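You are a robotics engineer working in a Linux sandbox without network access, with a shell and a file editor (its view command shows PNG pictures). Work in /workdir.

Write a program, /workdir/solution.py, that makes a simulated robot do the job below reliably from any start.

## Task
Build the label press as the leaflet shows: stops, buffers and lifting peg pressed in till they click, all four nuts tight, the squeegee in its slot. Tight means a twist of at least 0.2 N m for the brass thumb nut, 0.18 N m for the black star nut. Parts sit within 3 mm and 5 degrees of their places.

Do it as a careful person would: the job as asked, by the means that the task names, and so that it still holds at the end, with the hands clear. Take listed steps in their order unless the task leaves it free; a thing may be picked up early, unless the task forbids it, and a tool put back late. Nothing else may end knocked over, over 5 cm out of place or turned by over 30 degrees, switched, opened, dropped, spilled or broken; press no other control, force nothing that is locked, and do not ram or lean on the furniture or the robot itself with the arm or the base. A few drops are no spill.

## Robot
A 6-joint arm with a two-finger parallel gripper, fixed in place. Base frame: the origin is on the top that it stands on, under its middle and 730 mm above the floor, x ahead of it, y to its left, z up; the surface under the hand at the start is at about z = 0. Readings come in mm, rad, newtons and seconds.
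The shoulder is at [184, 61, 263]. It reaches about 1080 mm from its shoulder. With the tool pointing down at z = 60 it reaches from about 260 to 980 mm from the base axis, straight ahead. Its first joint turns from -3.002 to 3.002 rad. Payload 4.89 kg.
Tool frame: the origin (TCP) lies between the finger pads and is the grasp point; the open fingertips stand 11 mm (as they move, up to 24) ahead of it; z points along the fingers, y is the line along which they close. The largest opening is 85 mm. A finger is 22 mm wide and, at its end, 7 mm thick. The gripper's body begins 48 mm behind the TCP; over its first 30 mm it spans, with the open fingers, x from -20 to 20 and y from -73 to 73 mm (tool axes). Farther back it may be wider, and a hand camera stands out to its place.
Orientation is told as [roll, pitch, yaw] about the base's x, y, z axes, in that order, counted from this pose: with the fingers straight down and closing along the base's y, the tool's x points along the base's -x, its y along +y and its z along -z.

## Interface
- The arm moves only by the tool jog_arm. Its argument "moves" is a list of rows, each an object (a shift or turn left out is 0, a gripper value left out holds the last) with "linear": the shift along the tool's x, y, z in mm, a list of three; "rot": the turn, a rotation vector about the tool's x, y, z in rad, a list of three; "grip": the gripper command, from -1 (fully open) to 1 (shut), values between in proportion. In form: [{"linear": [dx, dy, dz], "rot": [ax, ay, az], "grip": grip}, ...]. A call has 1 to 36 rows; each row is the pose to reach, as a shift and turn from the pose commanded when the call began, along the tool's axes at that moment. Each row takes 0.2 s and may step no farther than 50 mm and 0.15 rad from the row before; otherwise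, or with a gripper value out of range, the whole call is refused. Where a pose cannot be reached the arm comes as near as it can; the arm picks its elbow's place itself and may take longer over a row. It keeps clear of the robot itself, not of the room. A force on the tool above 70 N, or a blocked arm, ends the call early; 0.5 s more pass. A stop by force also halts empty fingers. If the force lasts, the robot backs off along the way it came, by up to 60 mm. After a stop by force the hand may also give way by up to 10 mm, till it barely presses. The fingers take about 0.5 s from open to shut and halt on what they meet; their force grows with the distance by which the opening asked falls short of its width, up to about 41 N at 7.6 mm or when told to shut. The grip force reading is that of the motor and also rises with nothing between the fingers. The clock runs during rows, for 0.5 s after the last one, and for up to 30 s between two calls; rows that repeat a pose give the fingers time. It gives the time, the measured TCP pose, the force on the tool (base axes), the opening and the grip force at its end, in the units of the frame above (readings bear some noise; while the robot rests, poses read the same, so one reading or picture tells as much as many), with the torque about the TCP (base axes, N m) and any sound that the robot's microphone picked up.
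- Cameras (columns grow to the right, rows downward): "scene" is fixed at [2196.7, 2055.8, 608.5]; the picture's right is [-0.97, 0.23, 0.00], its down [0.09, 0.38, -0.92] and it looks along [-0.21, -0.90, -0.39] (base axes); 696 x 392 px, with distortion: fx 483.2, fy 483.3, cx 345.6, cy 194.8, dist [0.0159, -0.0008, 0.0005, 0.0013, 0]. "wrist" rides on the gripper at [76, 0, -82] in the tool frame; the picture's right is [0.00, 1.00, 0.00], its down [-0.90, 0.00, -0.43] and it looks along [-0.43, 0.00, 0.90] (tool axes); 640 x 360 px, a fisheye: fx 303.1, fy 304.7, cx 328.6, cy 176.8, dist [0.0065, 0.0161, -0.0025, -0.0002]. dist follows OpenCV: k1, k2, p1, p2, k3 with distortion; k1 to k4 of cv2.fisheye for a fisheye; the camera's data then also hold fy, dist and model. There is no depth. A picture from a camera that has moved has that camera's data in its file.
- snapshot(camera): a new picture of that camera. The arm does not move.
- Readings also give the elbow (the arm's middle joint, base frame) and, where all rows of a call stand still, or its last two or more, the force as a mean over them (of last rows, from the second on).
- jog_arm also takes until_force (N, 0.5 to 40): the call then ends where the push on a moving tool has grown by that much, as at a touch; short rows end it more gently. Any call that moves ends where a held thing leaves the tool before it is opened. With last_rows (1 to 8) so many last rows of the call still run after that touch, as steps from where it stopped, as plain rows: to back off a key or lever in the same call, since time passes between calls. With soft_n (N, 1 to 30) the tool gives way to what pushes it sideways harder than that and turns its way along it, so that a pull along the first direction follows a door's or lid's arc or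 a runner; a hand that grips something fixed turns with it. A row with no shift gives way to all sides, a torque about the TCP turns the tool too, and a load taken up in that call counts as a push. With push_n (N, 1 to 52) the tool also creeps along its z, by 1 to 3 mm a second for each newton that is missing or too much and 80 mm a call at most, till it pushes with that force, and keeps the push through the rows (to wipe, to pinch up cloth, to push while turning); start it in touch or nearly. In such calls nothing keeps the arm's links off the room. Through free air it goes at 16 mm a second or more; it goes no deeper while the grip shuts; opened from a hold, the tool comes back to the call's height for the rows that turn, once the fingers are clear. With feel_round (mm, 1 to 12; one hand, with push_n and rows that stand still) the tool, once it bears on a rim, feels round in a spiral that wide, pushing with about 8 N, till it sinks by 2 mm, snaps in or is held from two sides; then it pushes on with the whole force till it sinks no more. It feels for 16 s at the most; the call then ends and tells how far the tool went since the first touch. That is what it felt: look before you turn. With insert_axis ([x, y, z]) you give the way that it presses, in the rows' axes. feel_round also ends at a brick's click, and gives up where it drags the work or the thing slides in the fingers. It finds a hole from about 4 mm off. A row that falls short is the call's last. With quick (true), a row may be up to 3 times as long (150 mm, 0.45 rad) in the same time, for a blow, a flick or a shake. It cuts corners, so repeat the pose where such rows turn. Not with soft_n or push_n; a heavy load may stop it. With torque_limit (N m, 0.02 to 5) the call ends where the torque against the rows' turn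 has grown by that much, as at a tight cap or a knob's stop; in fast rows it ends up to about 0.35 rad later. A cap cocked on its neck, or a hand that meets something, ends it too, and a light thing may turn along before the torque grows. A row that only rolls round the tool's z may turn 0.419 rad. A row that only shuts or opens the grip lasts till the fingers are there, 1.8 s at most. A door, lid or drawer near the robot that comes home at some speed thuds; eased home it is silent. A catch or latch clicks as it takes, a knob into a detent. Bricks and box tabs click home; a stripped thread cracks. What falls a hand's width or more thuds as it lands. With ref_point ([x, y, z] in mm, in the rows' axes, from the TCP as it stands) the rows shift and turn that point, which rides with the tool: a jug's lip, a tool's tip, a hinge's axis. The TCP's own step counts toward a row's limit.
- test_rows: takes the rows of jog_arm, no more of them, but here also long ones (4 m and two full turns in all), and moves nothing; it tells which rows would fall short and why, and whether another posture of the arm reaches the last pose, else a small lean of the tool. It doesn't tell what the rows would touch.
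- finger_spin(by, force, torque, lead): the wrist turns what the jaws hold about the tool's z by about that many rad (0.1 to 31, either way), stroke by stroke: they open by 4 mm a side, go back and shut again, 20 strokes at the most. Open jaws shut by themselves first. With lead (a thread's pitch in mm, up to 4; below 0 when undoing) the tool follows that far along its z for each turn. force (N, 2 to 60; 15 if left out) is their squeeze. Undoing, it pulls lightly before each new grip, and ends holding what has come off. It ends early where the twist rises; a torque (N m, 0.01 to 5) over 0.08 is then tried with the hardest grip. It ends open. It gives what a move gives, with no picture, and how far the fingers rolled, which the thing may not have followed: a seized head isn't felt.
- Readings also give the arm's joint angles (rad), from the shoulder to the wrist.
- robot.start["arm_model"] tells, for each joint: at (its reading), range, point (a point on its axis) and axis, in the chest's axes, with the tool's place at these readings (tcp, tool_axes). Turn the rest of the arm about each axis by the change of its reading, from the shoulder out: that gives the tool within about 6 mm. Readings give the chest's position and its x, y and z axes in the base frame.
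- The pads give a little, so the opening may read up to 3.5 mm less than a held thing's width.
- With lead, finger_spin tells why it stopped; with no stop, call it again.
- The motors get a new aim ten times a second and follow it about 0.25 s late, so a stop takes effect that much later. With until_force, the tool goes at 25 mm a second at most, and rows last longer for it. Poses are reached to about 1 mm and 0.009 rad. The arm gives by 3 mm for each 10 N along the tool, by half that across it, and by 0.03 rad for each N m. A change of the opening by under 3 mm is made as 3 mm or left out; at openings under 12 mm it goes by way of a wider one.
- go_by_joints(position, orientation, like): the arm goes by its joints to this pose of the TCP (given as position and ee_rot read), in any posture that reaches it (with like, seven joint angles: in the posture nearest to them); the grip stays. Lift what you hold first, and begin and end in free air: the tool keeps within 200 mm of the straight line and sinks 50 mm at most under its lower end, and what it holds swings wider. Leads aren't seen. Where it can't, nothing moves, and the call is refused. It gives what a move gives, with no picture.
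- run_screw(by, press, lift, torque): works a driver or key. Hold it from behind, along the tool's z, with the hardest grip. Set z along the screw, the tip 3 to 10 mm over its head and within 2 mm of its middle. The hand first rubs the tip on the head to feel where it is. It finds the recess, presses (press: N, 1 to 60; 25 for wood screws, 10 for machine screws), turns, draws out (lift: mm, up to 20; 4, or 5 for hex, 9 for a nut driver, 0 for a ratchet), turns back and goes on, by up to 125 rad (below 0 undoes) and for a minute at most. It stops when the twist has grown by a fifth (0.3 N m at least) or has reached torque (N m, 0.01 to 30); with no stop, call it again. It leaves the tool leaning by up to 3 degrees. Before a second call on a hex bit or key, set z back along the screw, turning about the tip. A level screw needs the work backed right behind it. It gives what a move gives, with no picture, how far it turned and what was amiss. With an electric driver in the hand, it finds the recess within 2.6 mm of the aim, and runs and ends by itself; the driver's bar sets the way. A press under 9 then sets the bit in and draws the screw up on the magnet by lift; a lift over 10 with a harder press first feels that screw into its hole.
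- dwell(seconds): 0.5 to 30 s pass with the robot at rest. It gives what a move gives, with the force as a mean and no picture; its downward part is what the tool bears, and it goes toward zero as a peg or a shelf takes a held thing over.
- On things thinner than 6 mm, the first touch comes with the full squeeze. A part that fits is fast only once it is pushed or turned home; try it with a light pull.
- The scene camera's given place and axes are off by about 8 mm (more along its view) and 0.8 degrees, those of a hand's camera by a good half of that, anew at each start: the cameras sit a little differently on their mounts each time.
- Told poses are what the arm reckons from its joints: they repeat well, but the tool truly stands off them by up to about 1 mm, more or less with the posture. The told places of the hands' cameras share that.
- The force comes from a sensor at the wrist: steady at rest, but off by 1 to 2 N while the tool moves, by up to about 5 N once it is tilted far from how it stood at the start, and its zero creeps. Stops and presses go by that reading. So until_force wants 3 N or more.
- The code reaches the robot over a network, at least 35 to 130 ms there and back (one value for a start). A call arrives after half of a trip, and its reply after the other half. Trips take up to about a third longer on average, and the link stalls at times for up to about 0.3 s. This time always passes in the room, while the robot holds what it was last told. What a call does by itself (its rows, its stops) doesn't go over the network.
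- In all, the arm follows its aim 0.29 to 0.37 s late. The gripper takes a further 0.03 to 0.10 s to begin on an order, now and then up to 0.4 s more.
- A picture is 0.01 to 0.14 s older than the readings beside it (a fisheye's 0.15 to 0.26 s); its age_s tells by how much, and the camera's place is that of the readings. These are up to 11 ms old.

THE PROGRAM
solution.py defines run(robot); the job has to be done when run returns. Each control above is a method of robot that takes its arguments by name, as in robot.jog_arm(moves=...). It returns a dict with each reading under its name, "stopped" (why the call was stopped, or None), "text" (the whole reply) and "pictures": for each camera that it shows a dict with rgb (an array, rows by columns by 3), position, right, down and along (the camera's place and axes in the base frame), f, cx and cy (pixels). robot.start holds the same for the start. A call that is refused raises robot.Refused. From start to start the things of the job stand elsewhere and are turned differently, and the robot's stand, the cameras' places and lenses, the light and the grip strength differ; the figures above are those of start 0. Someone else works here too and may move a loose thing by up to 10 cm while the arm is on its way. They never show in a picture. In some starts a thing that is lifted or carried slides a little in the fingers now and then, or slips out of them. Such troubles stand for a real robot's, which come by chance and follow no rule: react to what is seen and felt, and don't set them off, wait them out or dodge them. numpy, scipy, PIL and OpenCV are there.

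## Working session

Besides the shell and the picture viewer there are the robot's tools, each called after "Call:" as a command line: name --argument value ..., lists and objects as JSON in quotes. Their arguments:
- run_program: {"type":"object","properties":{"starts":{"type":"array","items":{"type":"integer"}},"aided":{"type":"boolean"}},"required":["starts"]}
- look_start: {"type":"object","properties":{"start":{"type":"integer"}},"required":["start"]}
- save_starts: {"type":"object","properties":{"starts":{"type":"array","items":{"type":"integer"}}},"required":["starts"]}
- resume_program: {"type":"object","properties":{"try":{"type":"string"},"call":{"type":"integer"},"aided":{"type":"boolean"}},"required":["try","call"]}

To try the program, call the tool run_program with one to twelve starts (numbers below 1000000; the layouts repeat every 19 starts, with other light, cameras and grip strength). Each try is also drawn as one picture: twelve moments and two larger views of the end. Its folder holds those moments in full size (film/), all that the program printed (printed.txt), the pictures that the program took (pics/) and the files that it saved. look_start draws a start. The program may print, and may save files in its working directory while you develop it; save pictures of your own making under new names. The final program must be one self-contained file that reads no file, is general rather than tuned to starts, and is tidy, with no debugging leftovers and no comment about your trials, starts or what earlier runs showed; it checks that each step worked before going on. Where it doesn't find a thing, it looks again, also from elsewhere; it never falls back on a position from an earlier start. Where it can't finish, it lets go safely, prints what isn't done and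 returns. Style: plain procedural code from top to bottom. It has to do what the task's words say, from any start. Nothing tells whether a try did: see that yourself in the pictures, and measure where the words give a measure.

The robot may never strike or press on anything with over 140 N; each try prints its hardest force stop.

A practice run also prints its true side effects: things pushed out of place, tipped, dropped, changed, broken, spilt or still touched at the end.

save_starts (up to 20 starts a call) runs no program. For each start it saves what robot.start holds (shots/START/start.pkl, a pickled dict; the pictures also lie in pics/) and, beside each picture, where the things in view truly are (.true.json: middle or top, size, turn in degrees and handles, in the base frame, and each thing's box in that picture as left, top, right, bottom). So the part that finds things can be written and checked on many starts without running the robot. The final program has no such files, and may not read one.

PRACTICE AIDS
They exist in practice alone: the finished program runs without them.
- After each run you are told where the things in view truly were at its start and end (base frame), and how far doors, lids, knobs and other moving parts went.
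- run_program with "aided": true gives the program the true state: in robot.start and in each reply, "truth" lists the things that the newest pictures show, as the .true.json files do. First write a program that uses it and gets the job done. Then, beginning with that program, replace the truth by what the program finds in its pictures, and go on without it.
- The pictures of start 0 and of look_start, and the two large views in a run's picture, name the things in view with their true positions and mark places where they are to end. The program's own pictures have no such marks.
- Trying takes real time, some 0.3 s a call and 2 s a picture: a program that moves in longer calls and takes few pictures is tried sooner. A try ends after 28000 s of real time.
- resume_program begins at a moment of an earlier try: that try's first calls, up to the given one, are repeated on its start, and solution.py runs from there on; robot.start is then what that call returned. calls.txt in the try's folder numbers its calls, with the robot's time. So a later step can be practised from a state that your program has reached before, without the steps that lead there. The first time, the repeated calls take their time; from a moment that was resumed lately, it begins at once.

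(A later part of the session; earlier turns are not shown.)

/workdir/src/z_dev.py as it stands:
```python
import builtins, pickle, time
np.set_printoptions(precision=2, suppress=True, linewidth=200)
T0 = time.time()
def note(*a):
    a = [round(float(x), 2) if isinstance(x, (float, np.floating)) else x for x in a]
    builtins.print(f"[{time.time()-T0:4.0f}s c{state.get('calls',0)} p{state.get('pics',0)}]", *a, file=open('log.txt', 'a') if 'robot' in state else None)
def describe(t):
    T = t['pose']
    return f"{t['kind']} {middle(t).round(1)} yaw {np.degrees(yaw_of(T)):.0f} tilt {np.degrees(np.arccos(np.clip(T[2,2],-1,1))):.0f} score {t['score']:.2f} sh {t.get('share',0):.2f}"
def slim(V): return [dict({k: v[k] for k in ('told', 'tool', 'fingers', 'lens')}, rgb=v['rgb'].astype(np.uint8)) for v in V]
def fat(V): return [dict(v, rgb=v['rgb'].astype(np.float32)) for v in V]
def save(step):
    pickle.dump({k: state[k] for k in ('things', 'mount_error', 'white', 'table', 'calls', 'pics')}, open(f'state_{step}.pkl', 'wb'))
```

```bash
cd /workdir; ls; wc -l src/*; cat build.py; cat src/a_geo.py src/b_kinds.py
```

```text
build.py
dev
pics
runs
shots
solution.py
src
start0
      0 src/__pycache__
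    169 src/a_geo.py
    116 src/b_kinds.py
    171 src/c_eye.py
    255 src/d_find.py
     99 src/e_arm.py
     77 src/f_move.py
    140 src/g_world.py
    205 src/h_plan.py
    312 src/i_job.py
     13 src/z_dev.py
   1557 total
"""python3 build.py [final] [tail.py]: joins src/*.py into solution.py"""
import glob,re,sys
final='final' in sys.argv; out=[]
for f in sorted(glob.glob('/workdir/src/[a-y]_*.py'))+([] if final else ['/workdir/src/z_dev.py'])+[a for a in sys.argv[1:] if a.endswith('.py')]:
    L=[l for l in open(f).read().rstrip('\n').split('\n') if not re.match(r'from [a-z]_\w+ import \*',l) and not (final and l.endswith('# dev'))]
    out.append('\n'.join(L))
text='\n\n\n'.join(out)+'\n'
open('/workdir/dev/lib.py' if 'lib' in sys.argv else '/workdir/solution.py','w').write(text)
"""Build the label press with one arm, guided by the wrist camera and the force sensor.

Lengths are in mm, angles in rad, poses are 4 x 4 matrices in the robot's base frame. Things are found by their
colour and outline, measured by fitting their edges, and gripped in a way that leaves the hand and the arm clear
both where a part is taken and where it goes.
"""
import functools

import cv2
import numpy as np
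from numpy.linalg import inv
from scipy.spatial.transform import Rotation

X, Y, Z = np.eye(3)
state = {'mount_error': np.eye(4), 'white': np.ones(3)}


# ---------------------------------------------------------------- poses

def pose(position=(0, 0, 0), turn=(0, 0, 0)):
    """A pose from a position and a rotation vector."""
    T = np.eye(4)
    T[:3, :3] = cv2.Rodrigues(np.array(turn, float))[0]
    T[:3, 3] = position
    return T


def flat(x, y, z, yaw=0.0):
    return pose((x, y, z), (0, 0, yaw))


def shifted(T, shift):
    return pose(shift) @ T


def apply(T, points):
    return np.asarray(points, float) @ T[:3, :3].T + T[:3, 3]


def turn_of(T):
    return Rotation.from_matrix(T[:3, :3]).as_rotvec()


def yaw_of(T):
    return float(np.arctan2(T[1, 0], T[0, 0]))


def wrap(angle):
    return (angle + np.pi) % (2 * np.pi) - np.pi


def size(v):
    return np.linalg.norm(v, axis=-1)


def dot(a, b):
    return (a * b).sum(-1)


def unit(v):
    return v / (size(v)[..., None] + 1e-12)


def swing(a, b):
    """The shortest turn that takes the direction a to the direction b."""
    axis = np.cross(a, b)
    return unit(axis) * np.arctan2(size(axis), a @ b)


def grid(*axes):
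    return np.stack(np.meshgrid(*axes, indexing='ij'), -1).reshape(-1, len(axes)).astype(float)


# ---------------------------------------------------------------- shapes: lists of (sort, pose, half sizes)

def box(x0, x1, y0, y1, z0, z1, sort='box'):
    return sort, pose(((x0 + x1) / 2, (y0 + y1) / 2, (z0 + z1) / 2)), np.abs([x1 - x0, y1 - y0, z1 - z0]) / 2


def rod(x, y, z0, z1, radius, sort='rod'):
    return sort, pose((x, y, (z0 + z1) / 2)), np.array([radius, radius, (z1 - z0) / 2])


def hole(x, y, z0, z1, radius):
    return rod(x, y, z0, z1, radius, 'hole')


def moved(shape, T):
    return [(sort, T @ place, half) for sort, place, half in shape]


def solids(shape):
    return [solid for solid in shape if solid[0] != 'hole']


def unpack(shape):
    sorts, places, halves = zip(*shape)
    places = np.array(places)
    return np.isin(sorts, ('rod', 'hole')), places[:, None, :3, 3], places[:, :3, :3], np.array(halves)[:, None]


def distances(shape, points):
    """For each solid and point, their distance; it is below zero inside the solid."""
    if not solids(shape):
        return np.full((1, len(points)), 1e3)
    is_round, middles, axes, halves = unpack(solids(shape))
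    p = np.abs((points - middles) @ axes)
    p[is_round, :, 0] = np.hypot(p[is_round, :, 0], p[is_round, :, 1])
    p[is_round, :, 1] = 0
    p -= halves
    return size(np.maximum(p, 0)) + np.minimum(p.max(-1), 0)


def near(shape, point, reach):
    """The solids of a shape that may come within reach of a point."""
    return [solid for solid in solids(shape) if size(solid[1][:3, 3] - point) - size(solid[2]) < reach]


def blocked(shape, points, eye, grow=0.0):
    """For each solid and point, whether the solid lies between the point and the eye."""
    is_round, middles, axes, halves = unpack(shape)
    start, step = (points - middles) @ axes, (eye - points) @ axes + 1e-9
    a, b = (-halves - grow - start) / step, (halves + grow - start) / step
    enter, leave = np.minimum(a, b).max(-1), np.maximum(a, b).min(-1)
    p, q = start[is_round, :, :2], step[is_round, :, :2]
    qq, pq = (q * q).sum(-1), (p * q).sum(-1)
    root = np.sqrt(np.maximum(pq * pq - qq * ((p * p).sum(-1) - (halves[is_round, :, 0] + grow) ** 2), 0))
    enter[is_round] = np.maximum(enter[is_round], (-pq - root) / qq)
    leave[is_round] = np.minimum(leave[is_round], (-pq + root) / qq)
    return (enter < leave) & (leave > 0) & (enter < 1)


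def hull(solid):
    """The corners of a box, or points round the two rims of a rod."""
    sort, place, half = solid
    if 'box' in sort:
        return apply(place, grid((-1, 1), (-1, 1), (-1, 1)) * half)
    angle, end = grid(np.arange(16) * np.pi / 8, (-1, 1)).T
    return apply(place, np.c_[np.cos(angle), np.sin(angle), end] * half)


def corners(shape):
    return np.concatenate([hull(solid) for solid in solids(shape)])


def skin(shape, pitch):
    """Points on the faces of a shape's boxes."""
    points = []
    for _, place, half in shape:
        cloud = grid(*(np.linspace(-1, 1, int(np.ceil(2 * h / pitch)) + 1) for h in half))
        points.append(apply(place, cloud[np.abs(cloud).max(1) == 1] * half))
    return np.concatenate(points)


def fingertip(gap):
    """How far the fingertips stand ahead of the TCP at an opening."""
    return float(np.interp(gap, [0, 17, 30, 43, 64, 85], [24.0, 24.1, 23.5, 21.9, 18.0, 11.0]))


def finger_shape(gap):
    """The two fingers in the tool's frame: first their ends, then the links behind them."""
    tip, h = fingertip(gap), gap / 2
    links = ((11, h, h + 7.5, 40, 0), (9, h + 4, h + 14, 60, 18), (14, h + 2, h + 27, 65, 34),
             (19, max(h - 8, min(h, 7)), h + 32, 70, 44))
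    return [box(-half, half, side * inner, side * outer, tip - back, tip - front)
            for half, inner, outer, back, front in links for side in (-1, 1)]


HAND_BODY = [box(-21, 21, -73, 73, -80, -46), box(-39, 39, -45, 45, -145, -76), box(39, 96, -25, 25, -125, -68)]
from a_geo import *
# ---------------------------------------------------------------- the things of the job

DECK = 14.0
ROUNDING = 3.5
PEG_HOLES = [(-28, -25), (-28, 25), (30, -53), (104, -60), (104, 60)]
RACK_HOLES = [(120, 44 * k - 110) for k in range(6)]
SIDES = (-1, 1)
LEAFLET_LEAN = pose(turn=(0, -0.465, 0))
TABLE = [box(-540, 210, -600, 600, -25, 0)]


def plate(thickness):
    return [box(-33, 33, -13, 13, 0, thickness)] + [hole(22 * k, 0, 0, thickness, 4.6) for k in SIDES]


def nut(radius, bore):
    return [rod(0, 0, 6, 16, radius), rod(0, 0, 0, 6, 7), hole(0, 0, 0, 16, bore)]


def trough(x0, x1, y0, y1, z0, z1, wall, end):
    return [box(x0, x1, y0, y0 + wall, z0, z1), box(x0, x1, y1 - wall, y1, z0, z1),
            box(x0, x0 + end, y0 + wall, y1 - wall, z0, z1), box(x1 - end, x1, y0 + wall, y1 - wall, z0, z1)]


SHAPES = {
    'base': [box(-135, 135, -125, 125, 2, DECK), box(-20, 75, -45, 45, DECK, 24)]
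    + trough(14.4, 115.6, 98.4, 115.6, DECK, 28, 5, 4) + [hole(x, y, 4, DECK, 4.05) for x, y in PEG_HOLES]
    + [solid for k in SIDES for solid in (box(-68, -54, 55 * k, 75 * k, DECK, 18.5),
                                          rod(-117, 101 * k, DECK, 51.2, 3.8), rod(-73, 101 * k, DECK, 45, 3.5))],
    'fittings board': [box(-150, 150, -135, 135, 0, 9), box(105, 135, -130, 130, 9, 21),
                       box(-51, -43, -115, 115, 9, 17), box(-7, 1, -115, 115, 9, 17)]
    + [hole(x, y, 9, 21, 4.6) for x, y in RACK_HOLES],
    'screen board': [box(-170, 170, -135, 135, 0, 9)] + trough(-131, -29, 96, 114, 9, 23, 5.2, 4)
    + [box(134, 166, 56 * k, 64 * k, 9, 17) for k in SIDES],
    'leaflet': moved([box(-3, 0, -210, 210, 0, 304)], LEAFLET_LEAN),
    'stop': [rod(0, 0, 0, 11, 7), rod(0, 0, -8.7, 0, 3.6)],
    'buffer': [rod(0, 0, 0, 12.7, 9), rod(0, 0, -8.7, 0, 3.7)],
    'lifting peg': [rod(0, 0, 12.5, 23.7, 11), rod(0, 0, 0, 12.5, 7.6), rod(0, 0, -9.5, 0, 3.8)],
    'shim': plate(5),
    'keeper': plate(8),
    'block': [box(4.5 * k, 33 * k, -13, 13, 0, 14.8) for k in SIDES] + [box(-4.5, 4.5, -13, 13, 0, 6)]
    + [hole(22 * k, 0, 0, 14.8, 4.6) for k in SIDES],
    'hinge bar': [box(-9.7, 9.7, -85, 85, 0, 19.7), box(9.7, 45, -85, 85, 0, 8)] + [rod(31, 45 * k, 8, 43.3, 3) for k in SIDES]
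    + moved([rod(0, 10.3, -110.5, -85, 3.6), rod(0, 10.3, 85, 110.5, 3.6)], pose(turn=(np.pi / 2, 0, 0))),
    'thumb nut': nut(12.7, 4.1),
    'star nut': nut(12.6, 3.1),
    'screen': [box(-73, 73, -63, 63, 0, 1)] + trough(-95, 95, -85, 85, 0, 18, 22, 22)
    + [hole(-84, 45 * k, 0, 18, 3.6) for k in SIDES] + [hole(84, 0, 0, 18, 4.1)],
    'strip': [box(-10, 10, -75, 75, 0, 8)] + [hole(0, 45 * k, 0, 8, 3.55) for k in SIDES],
    'squeegee': [box(-45, 45, -8, 8, 17.5, 58, 'rounded box'), box(-45, 45, -2.9, 2.9, 0, 17.5)],
}

# How many there are of each part, and its colour.
PARTS = {'stop': (3, 'red'), 'buffer': (2, 'dark'), 'shim': (2, 'blue'), 'block': (2, 'light'),
         'hinge bar': (1, 'light'), 'keeper': (2, 'light'), 'thumb nut': (2, 'yellow'), 'screen': (1, 'purple'),
         'strip': (1, 'orange'), 'star nut': (2, 'dark'), 'lifting peg': (1, 'yellow'), 'squeegee': (1, 'tan')}
PEGS = ('stop', 'buffer', 'lifting peg')
NUTS = ('thumb nut', 'star nut')
ROUND = PEGS + NUTS
HINGED = ('hinge bar', 'screen', 'strip', 'star nut', 'lifting peg')
PITCH = {'thumb nut': 1.25, 'star nut': 1.0}

# The things that show their colour only in part: the colour, where it shows, and what covers it.
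MARKS = {'base': ('green', SHAPES['base'][:1], SHAPES['base'][1:6]),
         'fittings board': ('brown', SHAPES['fittings board'][:1], []),
         'screen board': ('brown', SHAPES['screen board'][:1], []),
         'screen': ('purple', SHAPES['screen'][:1], []),
         'squeegee': ('tan', SHAPES['squeegee'][:1], [])}

# The turns that take a part from upright to the other ways in which it can come to rest.
ON_END, ON_SIDE, UPSIDE_DOWN = (0, np.pi / 2, 0), (np.pi / 2, 0, 0), (np.pi, 0, 0)
TUMBLES = {**{kind: (ON_END, UPSIDE_DOWN) for kind in ROUND}, 'block': (ON_SIDE, UPSIDE_DOWN),
           'keeper': (ON_SIDE,), 'strip': (ON_END,), 'squeegee': (ON_SIDE, ON_END)}

# The steps in the leaflet's order: the part, the thing that it goes on, and its place on that thing.
STEPS = (
    [('stop', 'base', (x, y, DECK)) for x, y in PEG_HOLES[:3]]
    + [('buffer', 'base', (x, y, DECK)) for x, y in PEG_HOLES[3:]]
    + [('shim', 'base', (-95, 101 * k, DECK)) for k in SIDES]
    + [('block', 'base', (-95, 101 * k, 19)) for k in SIDES]
    + [('hinge bar', 'base', (-95, 0, 18.7))]
    + [('keeper', 'base', (-95, 101 * k, 33.8)) for k in SIDES]
    + [('thumb nut', 'base', (-117, 101 * k, 41.8)) for k in SIDES]
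    + [('screen', 'hinge bar', (115, 0, 8)), ('strip', 'hinge bar', (31, 0, 26))]
    + [('star nut', 'hinge bar', (31, 45 * k, 34)) for k in SIDES]
    + [('lifting peg', 'screen', (84, 0, 18)), ('squeegee', 'base', (65, 107, DECK))]
)

# For each part: how high over its place it first meets the press, and from how high it may be left to slide home.
ENTRY = {'stop': (8.7, 5), 'buffer': (8.7, 5), 'lifting peg': (9.5, 5.5), 'shim': (37.2, 3), 'block': (32.2, 2),
         'hinge bar': (15, 0), 'keeper': (17.4, 2), 'thumb nut': (9.4, 0), 'screen': (35.3, 0), 'strip': (17.3, 1),
         'star nut': (9.4, 0), 'squeegee': (14, 0)}


def bottom(kind, T):
    """The height of what a part rests on; a peg that stands upright rests on its shoulder."""
    return T[2, 3] if kind in PEGS and T[2, 2] > 0.9 else corners(moved(SHAPES[kind], T))[:, 2].min()


def rests(kind):
    """The poses in which a thing can rest on the level z = 0, the upright one first."""
    tumbled = [pose(turn=turn) for turn in TUMBLES.get(kind, ())]
    return [np.eye(4)] + [shifted(T, -bottom(kind, T) * Z) for T in tumbled]


def span_of(kind):
    return size(corners(SHAPES[kind])[:, :2]).max()


def middle(thing):
    return apply(thing['pose'], SHAPES[thing['kind']][0][1][:3, 3] * Z)


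def shape_of(*things):
    return [solid for thing in things for solid in moved(SHAPES[thing['kind']], thing['pose'])]wc: src/__pycache__: Is a directory
```

```bash
cd /workdir; cat src/c_eye.py src/d_find.py
```

```text
from b_kinds import *
# ---------------------------------------------------------------- camera

MOUNT = pose((76.5, 0, -82.5), (0, -0.4467, 0)) @ flat(0, 0, 0, np.pi / 2)


def make_view(picture, tool_pose, gap):
    told = np.eye(4)
    told[:3, :3] = Rotation.from_matrix(np.c_[picture['right'], picture['down'], picture['along']]).as_matrix()
    told[:3, 3] = picture['position']
    return {'rgb': picture['rgb'].astype(np.float32), 'told': told, 'tool': tool_pose,
            'fingers': moved(finger_shape(gap) + HAND_BODY[:1], tool_pose),
            'lens': (picture['f'], picture['fy'], picture['cx'], picture['cy'], picture['dist'])}


def camera(view):
    return view['told'] @ state['mount_error']


def bend(k, angle):
    square = angle * angle
    return 1 + square * (k[0] + square * (k[1] + square * (k[2] + square * k[3])))


def to_pixels(view, q):
    """The pixels of points given in the camera's frame."""
    fx, fy, cx, cy, k = view['lens']
    r = np.hypot(q[..., 0], q[..., 1]) + 1e-9
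    angle = np.arctan2(r, q[..., 2])
    scale = angle * bend(k, angle) / r
    return np.stack([fx * scale * q[..., 0] + cx, fy * scale * q[..., 1] + cy], -1)


def project(view, points):
    return to_pixels(view, apply(inv(camera(view)), points))


def sight_lines(view, pixels):
    fx, fy, cx, cy, k = view['lens']
    x, y = (pixels[..., 0] - cx) / fx, (pixels[..., 1] - cy) / fy
    angle = r = np.hypot(x, y) + 1e-9
    for _ in range(6):
        angle = r / bend(k, angle)
    return np.stack([np.sin(angle) * x / r, np.sin(angle) * y / r, np.cos(angle)], -1) @ camera(view)[:3, :3].T


def on_level(view, pixels, z):
    """The points at height z that these pixels show."""
    eye, lines = camera(view)[:3, 3], sight_lines(view, np.asarray(pixels, float))
    return eye + lines * (z - eye[2]) / np.minimum(lines[..., 2:], -1e-3)


def sample(image, pixels, how=cv2.INTER_LINEAR):
    return cv2.remap(image, pixels.astype(np.float32), None, how, borderMode=cv2.BORDER_REPLICATE)


def in_picture(view, pixels):
    rows, columns = view['rgb'].shape[:2]
    u, v = pixels[..., 0], pixels[..., 1]
    return (u > 4) & (u < columns - 5) & (v > 4) & (v < rows - 5) & (size(pixels - view['lens'][2:4]) < 320)


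# ---------------------------------------------------------------- measuring by edges

def solid_edges(solid, eye, pitch):
    """Points along a solid's edges, each with the edge's direction and the normals of the two faces at it."""
    sort, place, half = solid
    eye = apply(inv(place), eye)

    def along(length):
        count = int(np.clip(2 * length / pitch, 2, 40))
        return (2 * np.arange(1, count + 1) / (count + 1) - 1) * length

    rows = []
    if 'box' in sort:
        for a, b, c in ((X, Y, Z), (Y, Z, X), (Z, X, Y)):
            t, i, j = grid(along(half @ a), (-1, 1), (-1, 1)).T[..., None]
            rows.append((t * a + (i * b + j * c) * half, a + 0 * t, i * b, j * c))
    else:
        count = int(np.clip(2 * np.pi * half[0] / pitch, 20, 48))
        angle, end = grid(np.arange(count) * 2 * np.pi / count, (-1, 1)).T[..., None]
        out = np.cos(angle) * X + np.sin(angle) * Y
        rows.append(((out + end * Z) * half, np.cross(Z, out), end * Z, out if sort == 'rod' else end * Z))
        if sort == 'rod' and size(eye[:2]) > 2 * half[0]:
            toward, cosine = unit(eye * (1, 1, 0)), half[0] / size(eye[:2])
            t, side = grid(along(half[2]), (-1, 1)).T[..., None]
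            out = cosine * toward + side * np.sqrt(1 - cosine ** 2) * np.cross(Z, toward)
            rows.append((out * half + t * Z, Z + 0 * t, out + 0.2 * toward, out - 0.2 * toward))
    points, ways, first, second = (np.concatenate(column) for column in zip(*rows))
    toward = unit(eye - points)
    faces = np.sort([(first * toward).sum(1), (second * toward).sum(1)], 0)
    keep = (faces[1] > 0) & ((faces[0] < 0) | (faces[0] > 0.08))
    if sort == 'rounded box':  # Only its outline shows.
        keep &= faces[0] < 0
        out = unit(np.cross(ways, toward))
        points = points + ROUNDING * (out * np.sign(dot(out, first + second))[:, None] - first - second)
    return apply(place, points[keep]), ways[keep] @ place[:3, :3].T


def visible_edges(view, shape, T, others=()):
    """The points on a shape's edges that a view shows, their pixels, the edges' normals there, and their worth."""
    eye = camera(view)[:3, 3]
    shape = moved(shape, T)
    rows = [solid_edges(solid, eye, size(eye - T[:3, 3]) / 90) for solid in shape]
    points, ways = (np.concatenate(column) for column in zip(*rows))
    owner = np.repeat(np.arange(len(shape)), [len(row[0]) for row in rows])
    pixels = project(view, points)
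    steps = project(view, points + 0.5 * ways) - pixels
    keep = in_picture(view, pixels) & (size(steps) > 0.12)
    points, pixels, steps, owner = points[keep], pixels[keep], steps[keep], owner[keep]
    is_hole = np.array([solid[0] == 'hole' for solid in shape])
    toward = unit(eye - points)
    covers = blocked(shape, points + 1.5 * toward * is_hole[owner, None], eye, 0.3)
    covers[owner, np.arange(len(owner))] = False
    keep = ~covers[~is_hole].any(0) & ~blocked(view['fingers'], points, eye, 1.2).any(0)
    if others:
        keep &= ~blocked(solids(others), points + 2.5 * toward, eye, 0.6).any(0)
    worth = 1 / np.sqrt(np.bincount(owner[keep]) + 10)[owner[keep]]
    return apply(inv(T), points[keep]), pixels[keep], unit(steps[keep, ::-1] * (1, -1)), worth


def find_edges(view, pixels, normals, reach):
    """For each pixel, the offset along its normal to the likeliest edge, and that edge's strength."""
    steps = np.arange(-reach - 2, reach + 2.01, 0.5)
    across = normals[:, None, ::-1] * (1, -1)
    line = pixels[:, None] + steps[:, None] * normals[:, None]
    profile = sum(sample(view['rgb'], line + side * across, cv2.INTER_CUBIC) for side in (-1, 0, 1)) / 3
    slope = size(profile[:, 3:] + profile[:, 2:-1] - profile[:, 1:-2] - profile[:, :-3]) / 2
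    steps = steps[1:-4] + 0.75
    left, middle, right = slope[:, :-2], slope[:, 1:-1], slope[:, 2:]
    score = np.where((middle >= left) & (middle > right), np.sqrt(middle) * np.exp(-(steps / reach) ** 2), 0)
    at = np.arange(len(score)), score.argmax(1)
    between = 0.5 * (left[at] - right[at]) / np.minimum(left[at] - 2 * middle[at] + right[at], -1e-6)
    return steps[at[1]] + 0.5 * np.clip(between, -1, 1), np.where(score[at] > 0, middle[at], 0)


def fit(views, shape, T, slack, others=(), reaches=(4, 2.5, 1.5), axes=np.eye(3), calibrate=False):
    """Move a shape till its edges lie on those in the views; gives its pose and the share of edges found.

    The slack tells how far it may shift along and turn about each of the axes. With calibrate, the camera's seat
    on its mount is corrected too."""
    first, to_axes = T, np.eye(12)
    to_axes[:3, :3] = to_axes[3:6, 3:6] = axes.T @ T[:3, :3]
    stiffness = to_axes.T / np.square(np.r_[slack, [10] * 3 + [0.015] * 3 if calibrate else [1e-6] * 6]) @ to_axes
    for reach in reaches:
        rows, misses, worths, total = [], [], [], 0
        for view in views:
            points, pixels, normals, worth = visible_edges(view, shape, T, others)
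            if len(points) == 0:
                continue
            miss, strength = find_edges(view, pixels, normals, reach)
            seen = inv(camera(view)) @ T
            q = apply(seen, points)
            pull = np.stack([((to_pixels(view, q + 0.01 * e) - pixels) * normals).sum(1) * 100 for e in (X, Y, Z)], 1)
            own = pull @ seen[:3, :3]
            rows.append(np.c_[own, np.cross(points, own), -pull, -np.cross(q, pull)][strength > 7])
            misses.append(miss[strength > 7])
            worths.append(worth[strength > 7])
            total += worth.sum()
        if total < 2.5:
            return first, 0.0
        J, miss = np.concatenate(rows), np.concatenate(misses)
        gone = inv(first) @ T
        gone, step = np.r_[gone[:3, 3], turn_of(gone), np.zeros(6)], np.zeros(12)
        for width in (0.8, 0.6, 0.45, 0.3, 0.25, 0.25):
            weighted = J.T / (1 + ((miss - J @ step) / (width * reach)) ** 2) ** 2
            step = np.linalg.solve(weighted @ J + stiffness, weighted @ miss - stiffness @ gone)
        T = T @ pose(step[:3], step[3:6])
        if calibrate:
            state['mount_error'] = state['mount_error'] @ pose(step[6:9], step[9:])
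    return T, float(np.concatenate(worths) @ (np.abs(miss - J @ step) < 0.8) / total)
from c_eye import *
# ---------------------------------------------------------------- finding by colour

# For each colour: its hue and the spread of that in degrees, and the saturations at which it begins and ends.
HUES = {'red': (-2, 13, 0.42, 2), 'orange': (21, 12, 0.53, 2), 'tan': (26, 9, 0.45, 0.66), 'brown': (25, 22, 0.18, 0.5),
        'yellow': (52, 18, 0.25, 4), 'green': (158, 35, 0.13, 2), 'blue': (220, 22, 0.33, 2),
        'purple': (270, 30, 0.2, 2), 'coloured': (0, 400, 0.1, 2)}
LEVEL = np.array([20, 20, 0.01, 1e-4, 1e-4, 0.2])
FREE = np.array([6, 6, 6, 0.15, 0.15, 0.15])
SURE = 0.32


def ramp(value, zero, one):
    return np.clip((value - zero) / (one - zero), 0, 1)


def balance_white(views):
    """Take the table top, which fills most of an overview, as grey."""
    rgb = np.concatenate([view['rgb'][:200:4, ::4].reshape(-1, 3) for view in views])
    rgb = rgb[(np.ptp(rgb, axis=1) < 0.22 * rgb.max(1)) & (rgb.min(1) > 50) & (rgb.max(1) < 235)]
    state['white'] = np.median(rgb / rgb.mean(1, keepdims=True), 0)


def likeness(view, colour):
    """For each pixel, from 0 to 1, how much it is of a colour."""
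    if 'hsv' not in view:
        rgb = cv2.GaussianBlur(view['rgb'], (0, 0), 0.7) / state['white'] / np.median(view['rgb'])
        view['hsv'] = cv2.split(cv2.cvtColor(rgb.astype(np.float32), cv2.COLOR_RGB2HSV))
    if colour not in view:
        hue, saturation, value = view['hsv']
        if colour == 'dark':
            view[colour] = ramp(value, 1.05, 0.7) * ramp(saturation * (value + 0.15), 0.17, 0.09)
        elif colour == 'light':
            view[colour] = ramp(value, 0.4, 2.0) * ramp(saturation, 0.28, 0.16)
        else:
            centre, spread, least, most = HUES[colour]
            if colour == 'yellow':
                saturation = saturation * (1 + 2 * ramp(value, 1.8, 2.3))  # Brass turns pale where it gleams.
            view[colour] = ramp(np.abs((hue - centre + 180) % 360 - 180), spread, 0.6 * spread)
            view[colour] *= ramp(np.minimum(saturation - least, most - saturation), -0.05, 0.05)
            if colour == 'tan':
                view[colour] *= ramp(value, 0.3, 0.9)
    return view[colour]


def blank(image, view, shape, margin):
    """Clear the pixels of an image at which a view shows a shape."""
    for solid in solids(shape):
        outline = cv2.convexHull(project(view, hull(solid)).astype(np.int32))
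        cv2.fillConvexPoly(image, outline, 0)
        cv2.polylines(image, [outline], True, 0, margin)


def seen_at(view, points):
    """The pixels of points, and for each a weight that is high where the view is free, near and steep."""
    if 'free' not in view:
        rows, columns = view['rgb'].shape[:2]
        view['free'] = in_picture(view, grid(range(rows), range(columns))[:, ::-1]).reshape(rows, -1).astype(np.float32)
        blank(view['free'], view, view['fingers'], 9)
    pixels, lines = project(view, points).astype(np.float32), camera(view)[:3, 3] - points
    return pixels, sample(view['free'], pixels) * lines[..., 2] ** 4 / (lines * lines).sum(-1) ** 3 * 1e6


def colour_at(views, sights, colour):
    total = sum(sample(likeness(view, colour), pixels) * weight for view, (pixels, weight) in zip(views, sights))
    return (total / (sum(weight for _, weight in sights) + 1e-3)).astype(np.float32)


def marks(kind):
    return MARKS.get(kind) or (PARTS[kind][1], solids(SHAPES[kind]), [s for s in SHAPES[kind] if s[0] == 'hole'])


def outline_from_above(kind, rest, pitch):
    """A pattern that is positive where a thing shows its colour and negative round it, and the height of that top."""
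    _, marked, bare = marks(kind)
    marked, bare = moved(marked, rest), [solid for solid in moved(bare, rest) if abs(solid[1][2, 2]) > 0.7]
    rim = max(4.0, 3 * pitch)
    count = int((size(corners(marked)[:, :2]).max() + rim) / pitch) + 1
    steps = (np.arange(-3 * count - 1, 3 * count + 2)) * pitch / 3
    points = grid(steps, steps, [-100])
    inside = blocked(marked, points, 1e5 * Z).any(0)
    if bare:
        inside &= ~blocked(bare, points, 1e5 * Z).any(0)
    inside = inside.reshape(len(steps), -1)
    around = ~inside & (cv2.distanceTransform(np.uint8(~inside), cv2.DIST_L2, 3) * pitch / 3 < rim)
    pattern = cv2.resize(np.float32(inside / inside.mean() - around / around.mean()), None, None, 1 / 3, 1 / 3, cv2.INTER_AREA)
    z = hull(marked[0])[:, 2]
    return pattern / pattern.size, z[z >= z.mean() - 0.1].mean()


def guesses(views, kind, centre, reach, levels, count, known, plans):
    """The poses round a point at which the colours best suit a kind of thing, each with its contrast."""
    span = size(corners(marks(kind)[1])[:, :2]).max()
    pitch = 1.5 if span < 70 else 2.5 if span < 120 else 5.0
    xs, ys = (np.arange(-r, r + 1, pitch) + c for c, r in zip(centre, np.add(reach, 0.0)))
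    found = []

    def clear(plan, points):
        cv2.fillConvexPoly(plan, cv2.convexHull(np.int32((points[:, 1::-1] - (ys[0], xs[0])) / pitch + 0.5)), 0)

    for rest in rests(kind):
        pattern, top = outline_from_above(kind, rest, pitch)
        turns = 1 if kind in ROUND and abs(rest[2, 2]) > 0.9 else int(np.clip(span / pitch / 2, 4, 16)) * 4
        half = np.abs(pattern - pattern[::-1, ::-1]).sum() < 0.05 and turns > 1
        yaws = np.arange(turns // 2 if half else turns) * 2 * np.pi / turns
        peak, choice = np.zeros((len(xs), len(ys))), np.zeros((len(xs), len(ys), 2))
        for level in levels[:2] if kind == 'squeegee' else levels:
            key = pitch, round((level + top) / 4) * 4
            if key not in plans:
                plans[key] = [seen_at(view, grid(xs, ys, key[1:]).reshape(len(xs), -1, 3)) for view in views]
            plan = colour_at(views, plans[key], marks(kind)[0])
            for points in map(hull, solids(known)):
                if points[:, 2].min() - 4 < level + top < points[:, 2].max() + 3:
                    clear(plan, points)
            for yaw in yaws if plan.max() > 0.25 else ():
                turn = cv2.getRotationMatrix2D(((len(pattern) - 1) / 2,) * 2, np.degrees(yaw), 1)
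                contrast = cv2.filter2D(plan, -1, cv2.warpAffine(pattern, turn, pattern.shape))
                choice[contrast > peak] = level, yaw
                peak = np.maximum(peak, contrast)
        peak[peak < cv2.dilate(peak, np.ones((7, 7)))] = 0
        for _ in range(count):
            i, j = np.unravel_index(peak.argmax(), peak.shape)
            if peak[i, j] < 0.15:
                break
            level, yaw = choice[i, j]
            T = flat(xs[i], ys[j], level, yaw) @ rest
            points = corners(moved(SHAPES[kind], T))
            pivot = points.min(0) + points.max(0)
            one_sided = kind in PEGS + ('screen', 'hinge bar') and turns > 1 or kind not in PARTS
            found += [(U, peak[i, j]) for U in (T, flat(*pivot[:2], 0, np.pi) @ T)[:1 + one_sided]]
            clear(peak, points)
    return found


def find_fixture(views, kind, centre, reach, others=()):
    """The base or one of the boards, as a thing with a pose and a score."""
    found, plans = [], {}
    for left_out in ((), others) if others else ((),):
        for T, contrast in guesses(views, kind, centre, reach, (0,), 3, left_out, plans):
            for quarter in (0, np.pi / 2):
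                U, share = fit(views, SHAPES[kind], T @ flat(0, 0, 0, quarter), LEVEL, others, (14, 9, 6, 4, 2.5, 2))
                found.append({'kind': kind, 'pose': U, 'score': share * min(contrast / 0.3, 1)})
    return max(found, key=lambda thing: thing['score'], default={'score': 0})


def find_leaflet(views):
    """The leaflet, by its three rows of five drawings."""
    columns = np.arange(-160, 161, 80)
    drawn = grid([0], np.r_[columns - 20, columns + 20], (40, 127, 215))
    blank = np.r_[grid([0], columns - 14, (3, 168, 257, 285)), grid([0], (-206, 206), (40, 127, 215))]
    places = grid(np.arange(60, 400, 7), np.arange(-800, 0, 9), np.arange(-0.5, 0.5, 0.05))
    scores = []
    for part in np.array_split(places, 8):
        x, y, z = apply(LEAFLET_LEAN, np.r_[drawn, blank]).T
        cos, sin = np.cos(part[:, 2:]), np.sin(part[:, 2:])
        points = np.stack([part[:, :1] + cos * x - sin * y, part[:, 1:2] + sin * x + cos * y, z + 0 * cos], -1)
        sights = [seen_at(view, points) for view in views]
        coloured, light = colour_at(views, sights, 'coloured'), colour_at(views, sights, 'light')
        scores.append(coloured[:, :len(drawn)].mean(1) + (light - coloured)[:, len(drawn):].mean(1))
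    x, y, yaw = places[np.concatenate(scores).argmax()]
    T, share = fit(views, SHAPES['leaflet'], flat(x, y, 0, yaw), LEVEL, reaches=(10, 6, 4, 2.5))
    return {'kind': 'leaflet', 'pose': T, 'score': share}


def find_table(views, fixtures):
    """The pose of the table top, by its edges; the base and the boards stand in a row along its middle."""
    offsets = {'base': 0, 'fittings board': 300, 'screen board': -300}
    spot = np.median([thing['pose'][:2, 3] - (0, offsets[thing['kind']]) for thing in fixtures], 0)
    return fit(views, TABLE, flat(*spot, 0), (30, 30, 0.01, 1e-4, 1e-4, 0.01), shape_of(*fixtures), (20, 14, 9, 6, 4, 2.5))[0]


def on_table(point, margin=0.0):
    return 'table' not in state or distances(moved(TABLE, state['table']), np.array([[*point[:2], -12.5]])).min() < -min(margin, 12)


def heights(shape, points):
    """The height of the highest surface of a shape, or of the table, over each point."""
    shape = solids(shape)
    if not shape:
        return np.zeros(len(points))
    tops = np.array([hull(solid)[:, 2].max() for solid in shape])
    return (blocked(shape, points * (1, 1, 0), points.mean(0) + 1e5 * Z) * tops[:, None]).max(0)


def judge(views, kind, T, slack, others, reaches=(4, 2.5, 1.5), axes=np.eye(3)):
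    """Fit a part to the views, and score it by its edges and by the step in colour across its outline."""
    T, share = fit(views, SHAPES[kind], T, slack, others, reaches, axes)
    colour, marked, _ = marks(kind)
    values, inside = [np.zeros(2)], [np.array([True, False])]
    for view in views:
        _, pixels, normals, _ = visible_edges(view, marked, T, others)
        if len(pixels):
            probes, eye = np.r_[pixels + 2.5 * normals, pixels - 2.5 * normals], camera(view)[:3, 3]
            values.append(sample(likeness(view, colour), probes[None])[0])
            inside.append(blocked(moved(marked, T), eye + 2000 * sight_lines(view, probes), eye).any(0))
    values, inside = np.concatenate(values), np.concatenate(inside)
    contrast = max(values[inside].mean() - values[~inside].mean(), 0)
    return {'kind': kind, 'pose': T, 'score': share * np.sqrt(contrast), 'share': share, 'contrast': contrast}


def best(things):
    return max(things, key=lambda thing: thing['score'])


def nearest_views(views, point, count=4):
    weights = [seen_at(view, point[None, None])[1].item() for view in views]
    return [views[i] for i in np.argsort(weights)[::-1][:count] if weights[i] > 0]


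def inside_of(kind, T):
    """Points spread through a part, from its middle out; a peg's shank is left out."""
    ends = corners(SHAPES[kind])
    return np.linspace(middle({'kind': kind, 'pose': T}), apply(T, ends[ends[:, 2] >= 0]), 9)[:-1].reshape(-1, 3)


def overlaps(thing, shape):
    return np.mean(distances(shape, inside_of(thing['kind'], thing['pose'])).min(0) < 0) > 0.12


def weigh_up(views, kind, T, known):
    """Fit a part as resting squarely on each surface under it, and then as propped up at a slant."""
    points = inside_of(kind, T)
    views, others = nearest_views(views, points[0]), near(known, points[0], 160)
    reaches, slides = ((10, 7, 5, 3, 2, 1.5), (0, -8, 8)) if kind == 'squeegee' else ((5, 3, 2, 1.5), (0,))
    starts = [shifted(T, (*slide * T[:2, 0], level - bottom(kind, T)))
              for level in np.unique(heights(others, points).round())[:4] for slide in slides]
    found = max((judge(views, kind, start, LEVEL, others, reaches) for start in starts),
                key=lambda thing: thing['score'] - overlaps(thing, others) - 0.002 * thing['pose'][2, 3])
    if kind not in ROUND + ('squeegee',) or abs(T[2, 2]) < 0.9:
        slanted = judge(views, kind, found['pose'], FREE, others, (7, 5, 4, 3, 2, 1.5) if kind == 'strip' else (3, 2, 1.5))
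        if slanted['score'] > found['score'] + 0.06:
            found = dict(slanted, score=slanted['score'] - 0.06)
    is_usual = T[2, 2] > 0.9 or kind in PEGS and T[2, 2] > -0.9
    return dict(found, score=found['score'] * (1 if is_usual else 0.85))


def find_parts(views, wanted, centre, reach, known):
    """The loose parts round a point, other than the known things; wanted tells how many of each kind are sought."""
    tops = heights(shape_of(*known), grid(*(np.arange(c - r, c + r, 12) for c, r in zip(centre, reach)), [0]))
    levels, taken, plans = np.unique(np.round(tops[tops < 50] / 9)) * 9, [], {}
    state['all'] = []  # dev
    for colour in ('purple', 'orange', 'blue', 'red', 'yellow', 'dark', 'light', 'tan'):
        kinds = [kind for kind in wanted if wanted[kind] > 0 and PARTS[kind][1] == colour]
        shape, count = shape_of(*known, *taken), sum(wanted[kind] for kind in kinds) + 3
        alike = [thing for thing in known + taken if thing['kind'] in PARTS and PARTS[thing['kind']][1] in (colour, 'orange')]
        for view in views if kinds else ():
            blank(likeness(view, colour), view, shape_of(*alike), 3)
        found = [weigh_up(views, kind, T, shape) for kind in kinds
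                 for T, _ in guesses(views, kind, centre, reach, levels, count, shape, plans)]
        state['all'] += found  # dev
        for thing in sorted(found, key=lambda thing: -thing['score']):
            left = wanted[thing['kind']] - sum(other['kind'] == thing['kind'] for other in taken)
            if thing['score'] > SURE and left and on_table(middle(thing)) and not overlaps(thing, shape_of(*known, *taken)):
                taken.append(thing)
    return taken
```

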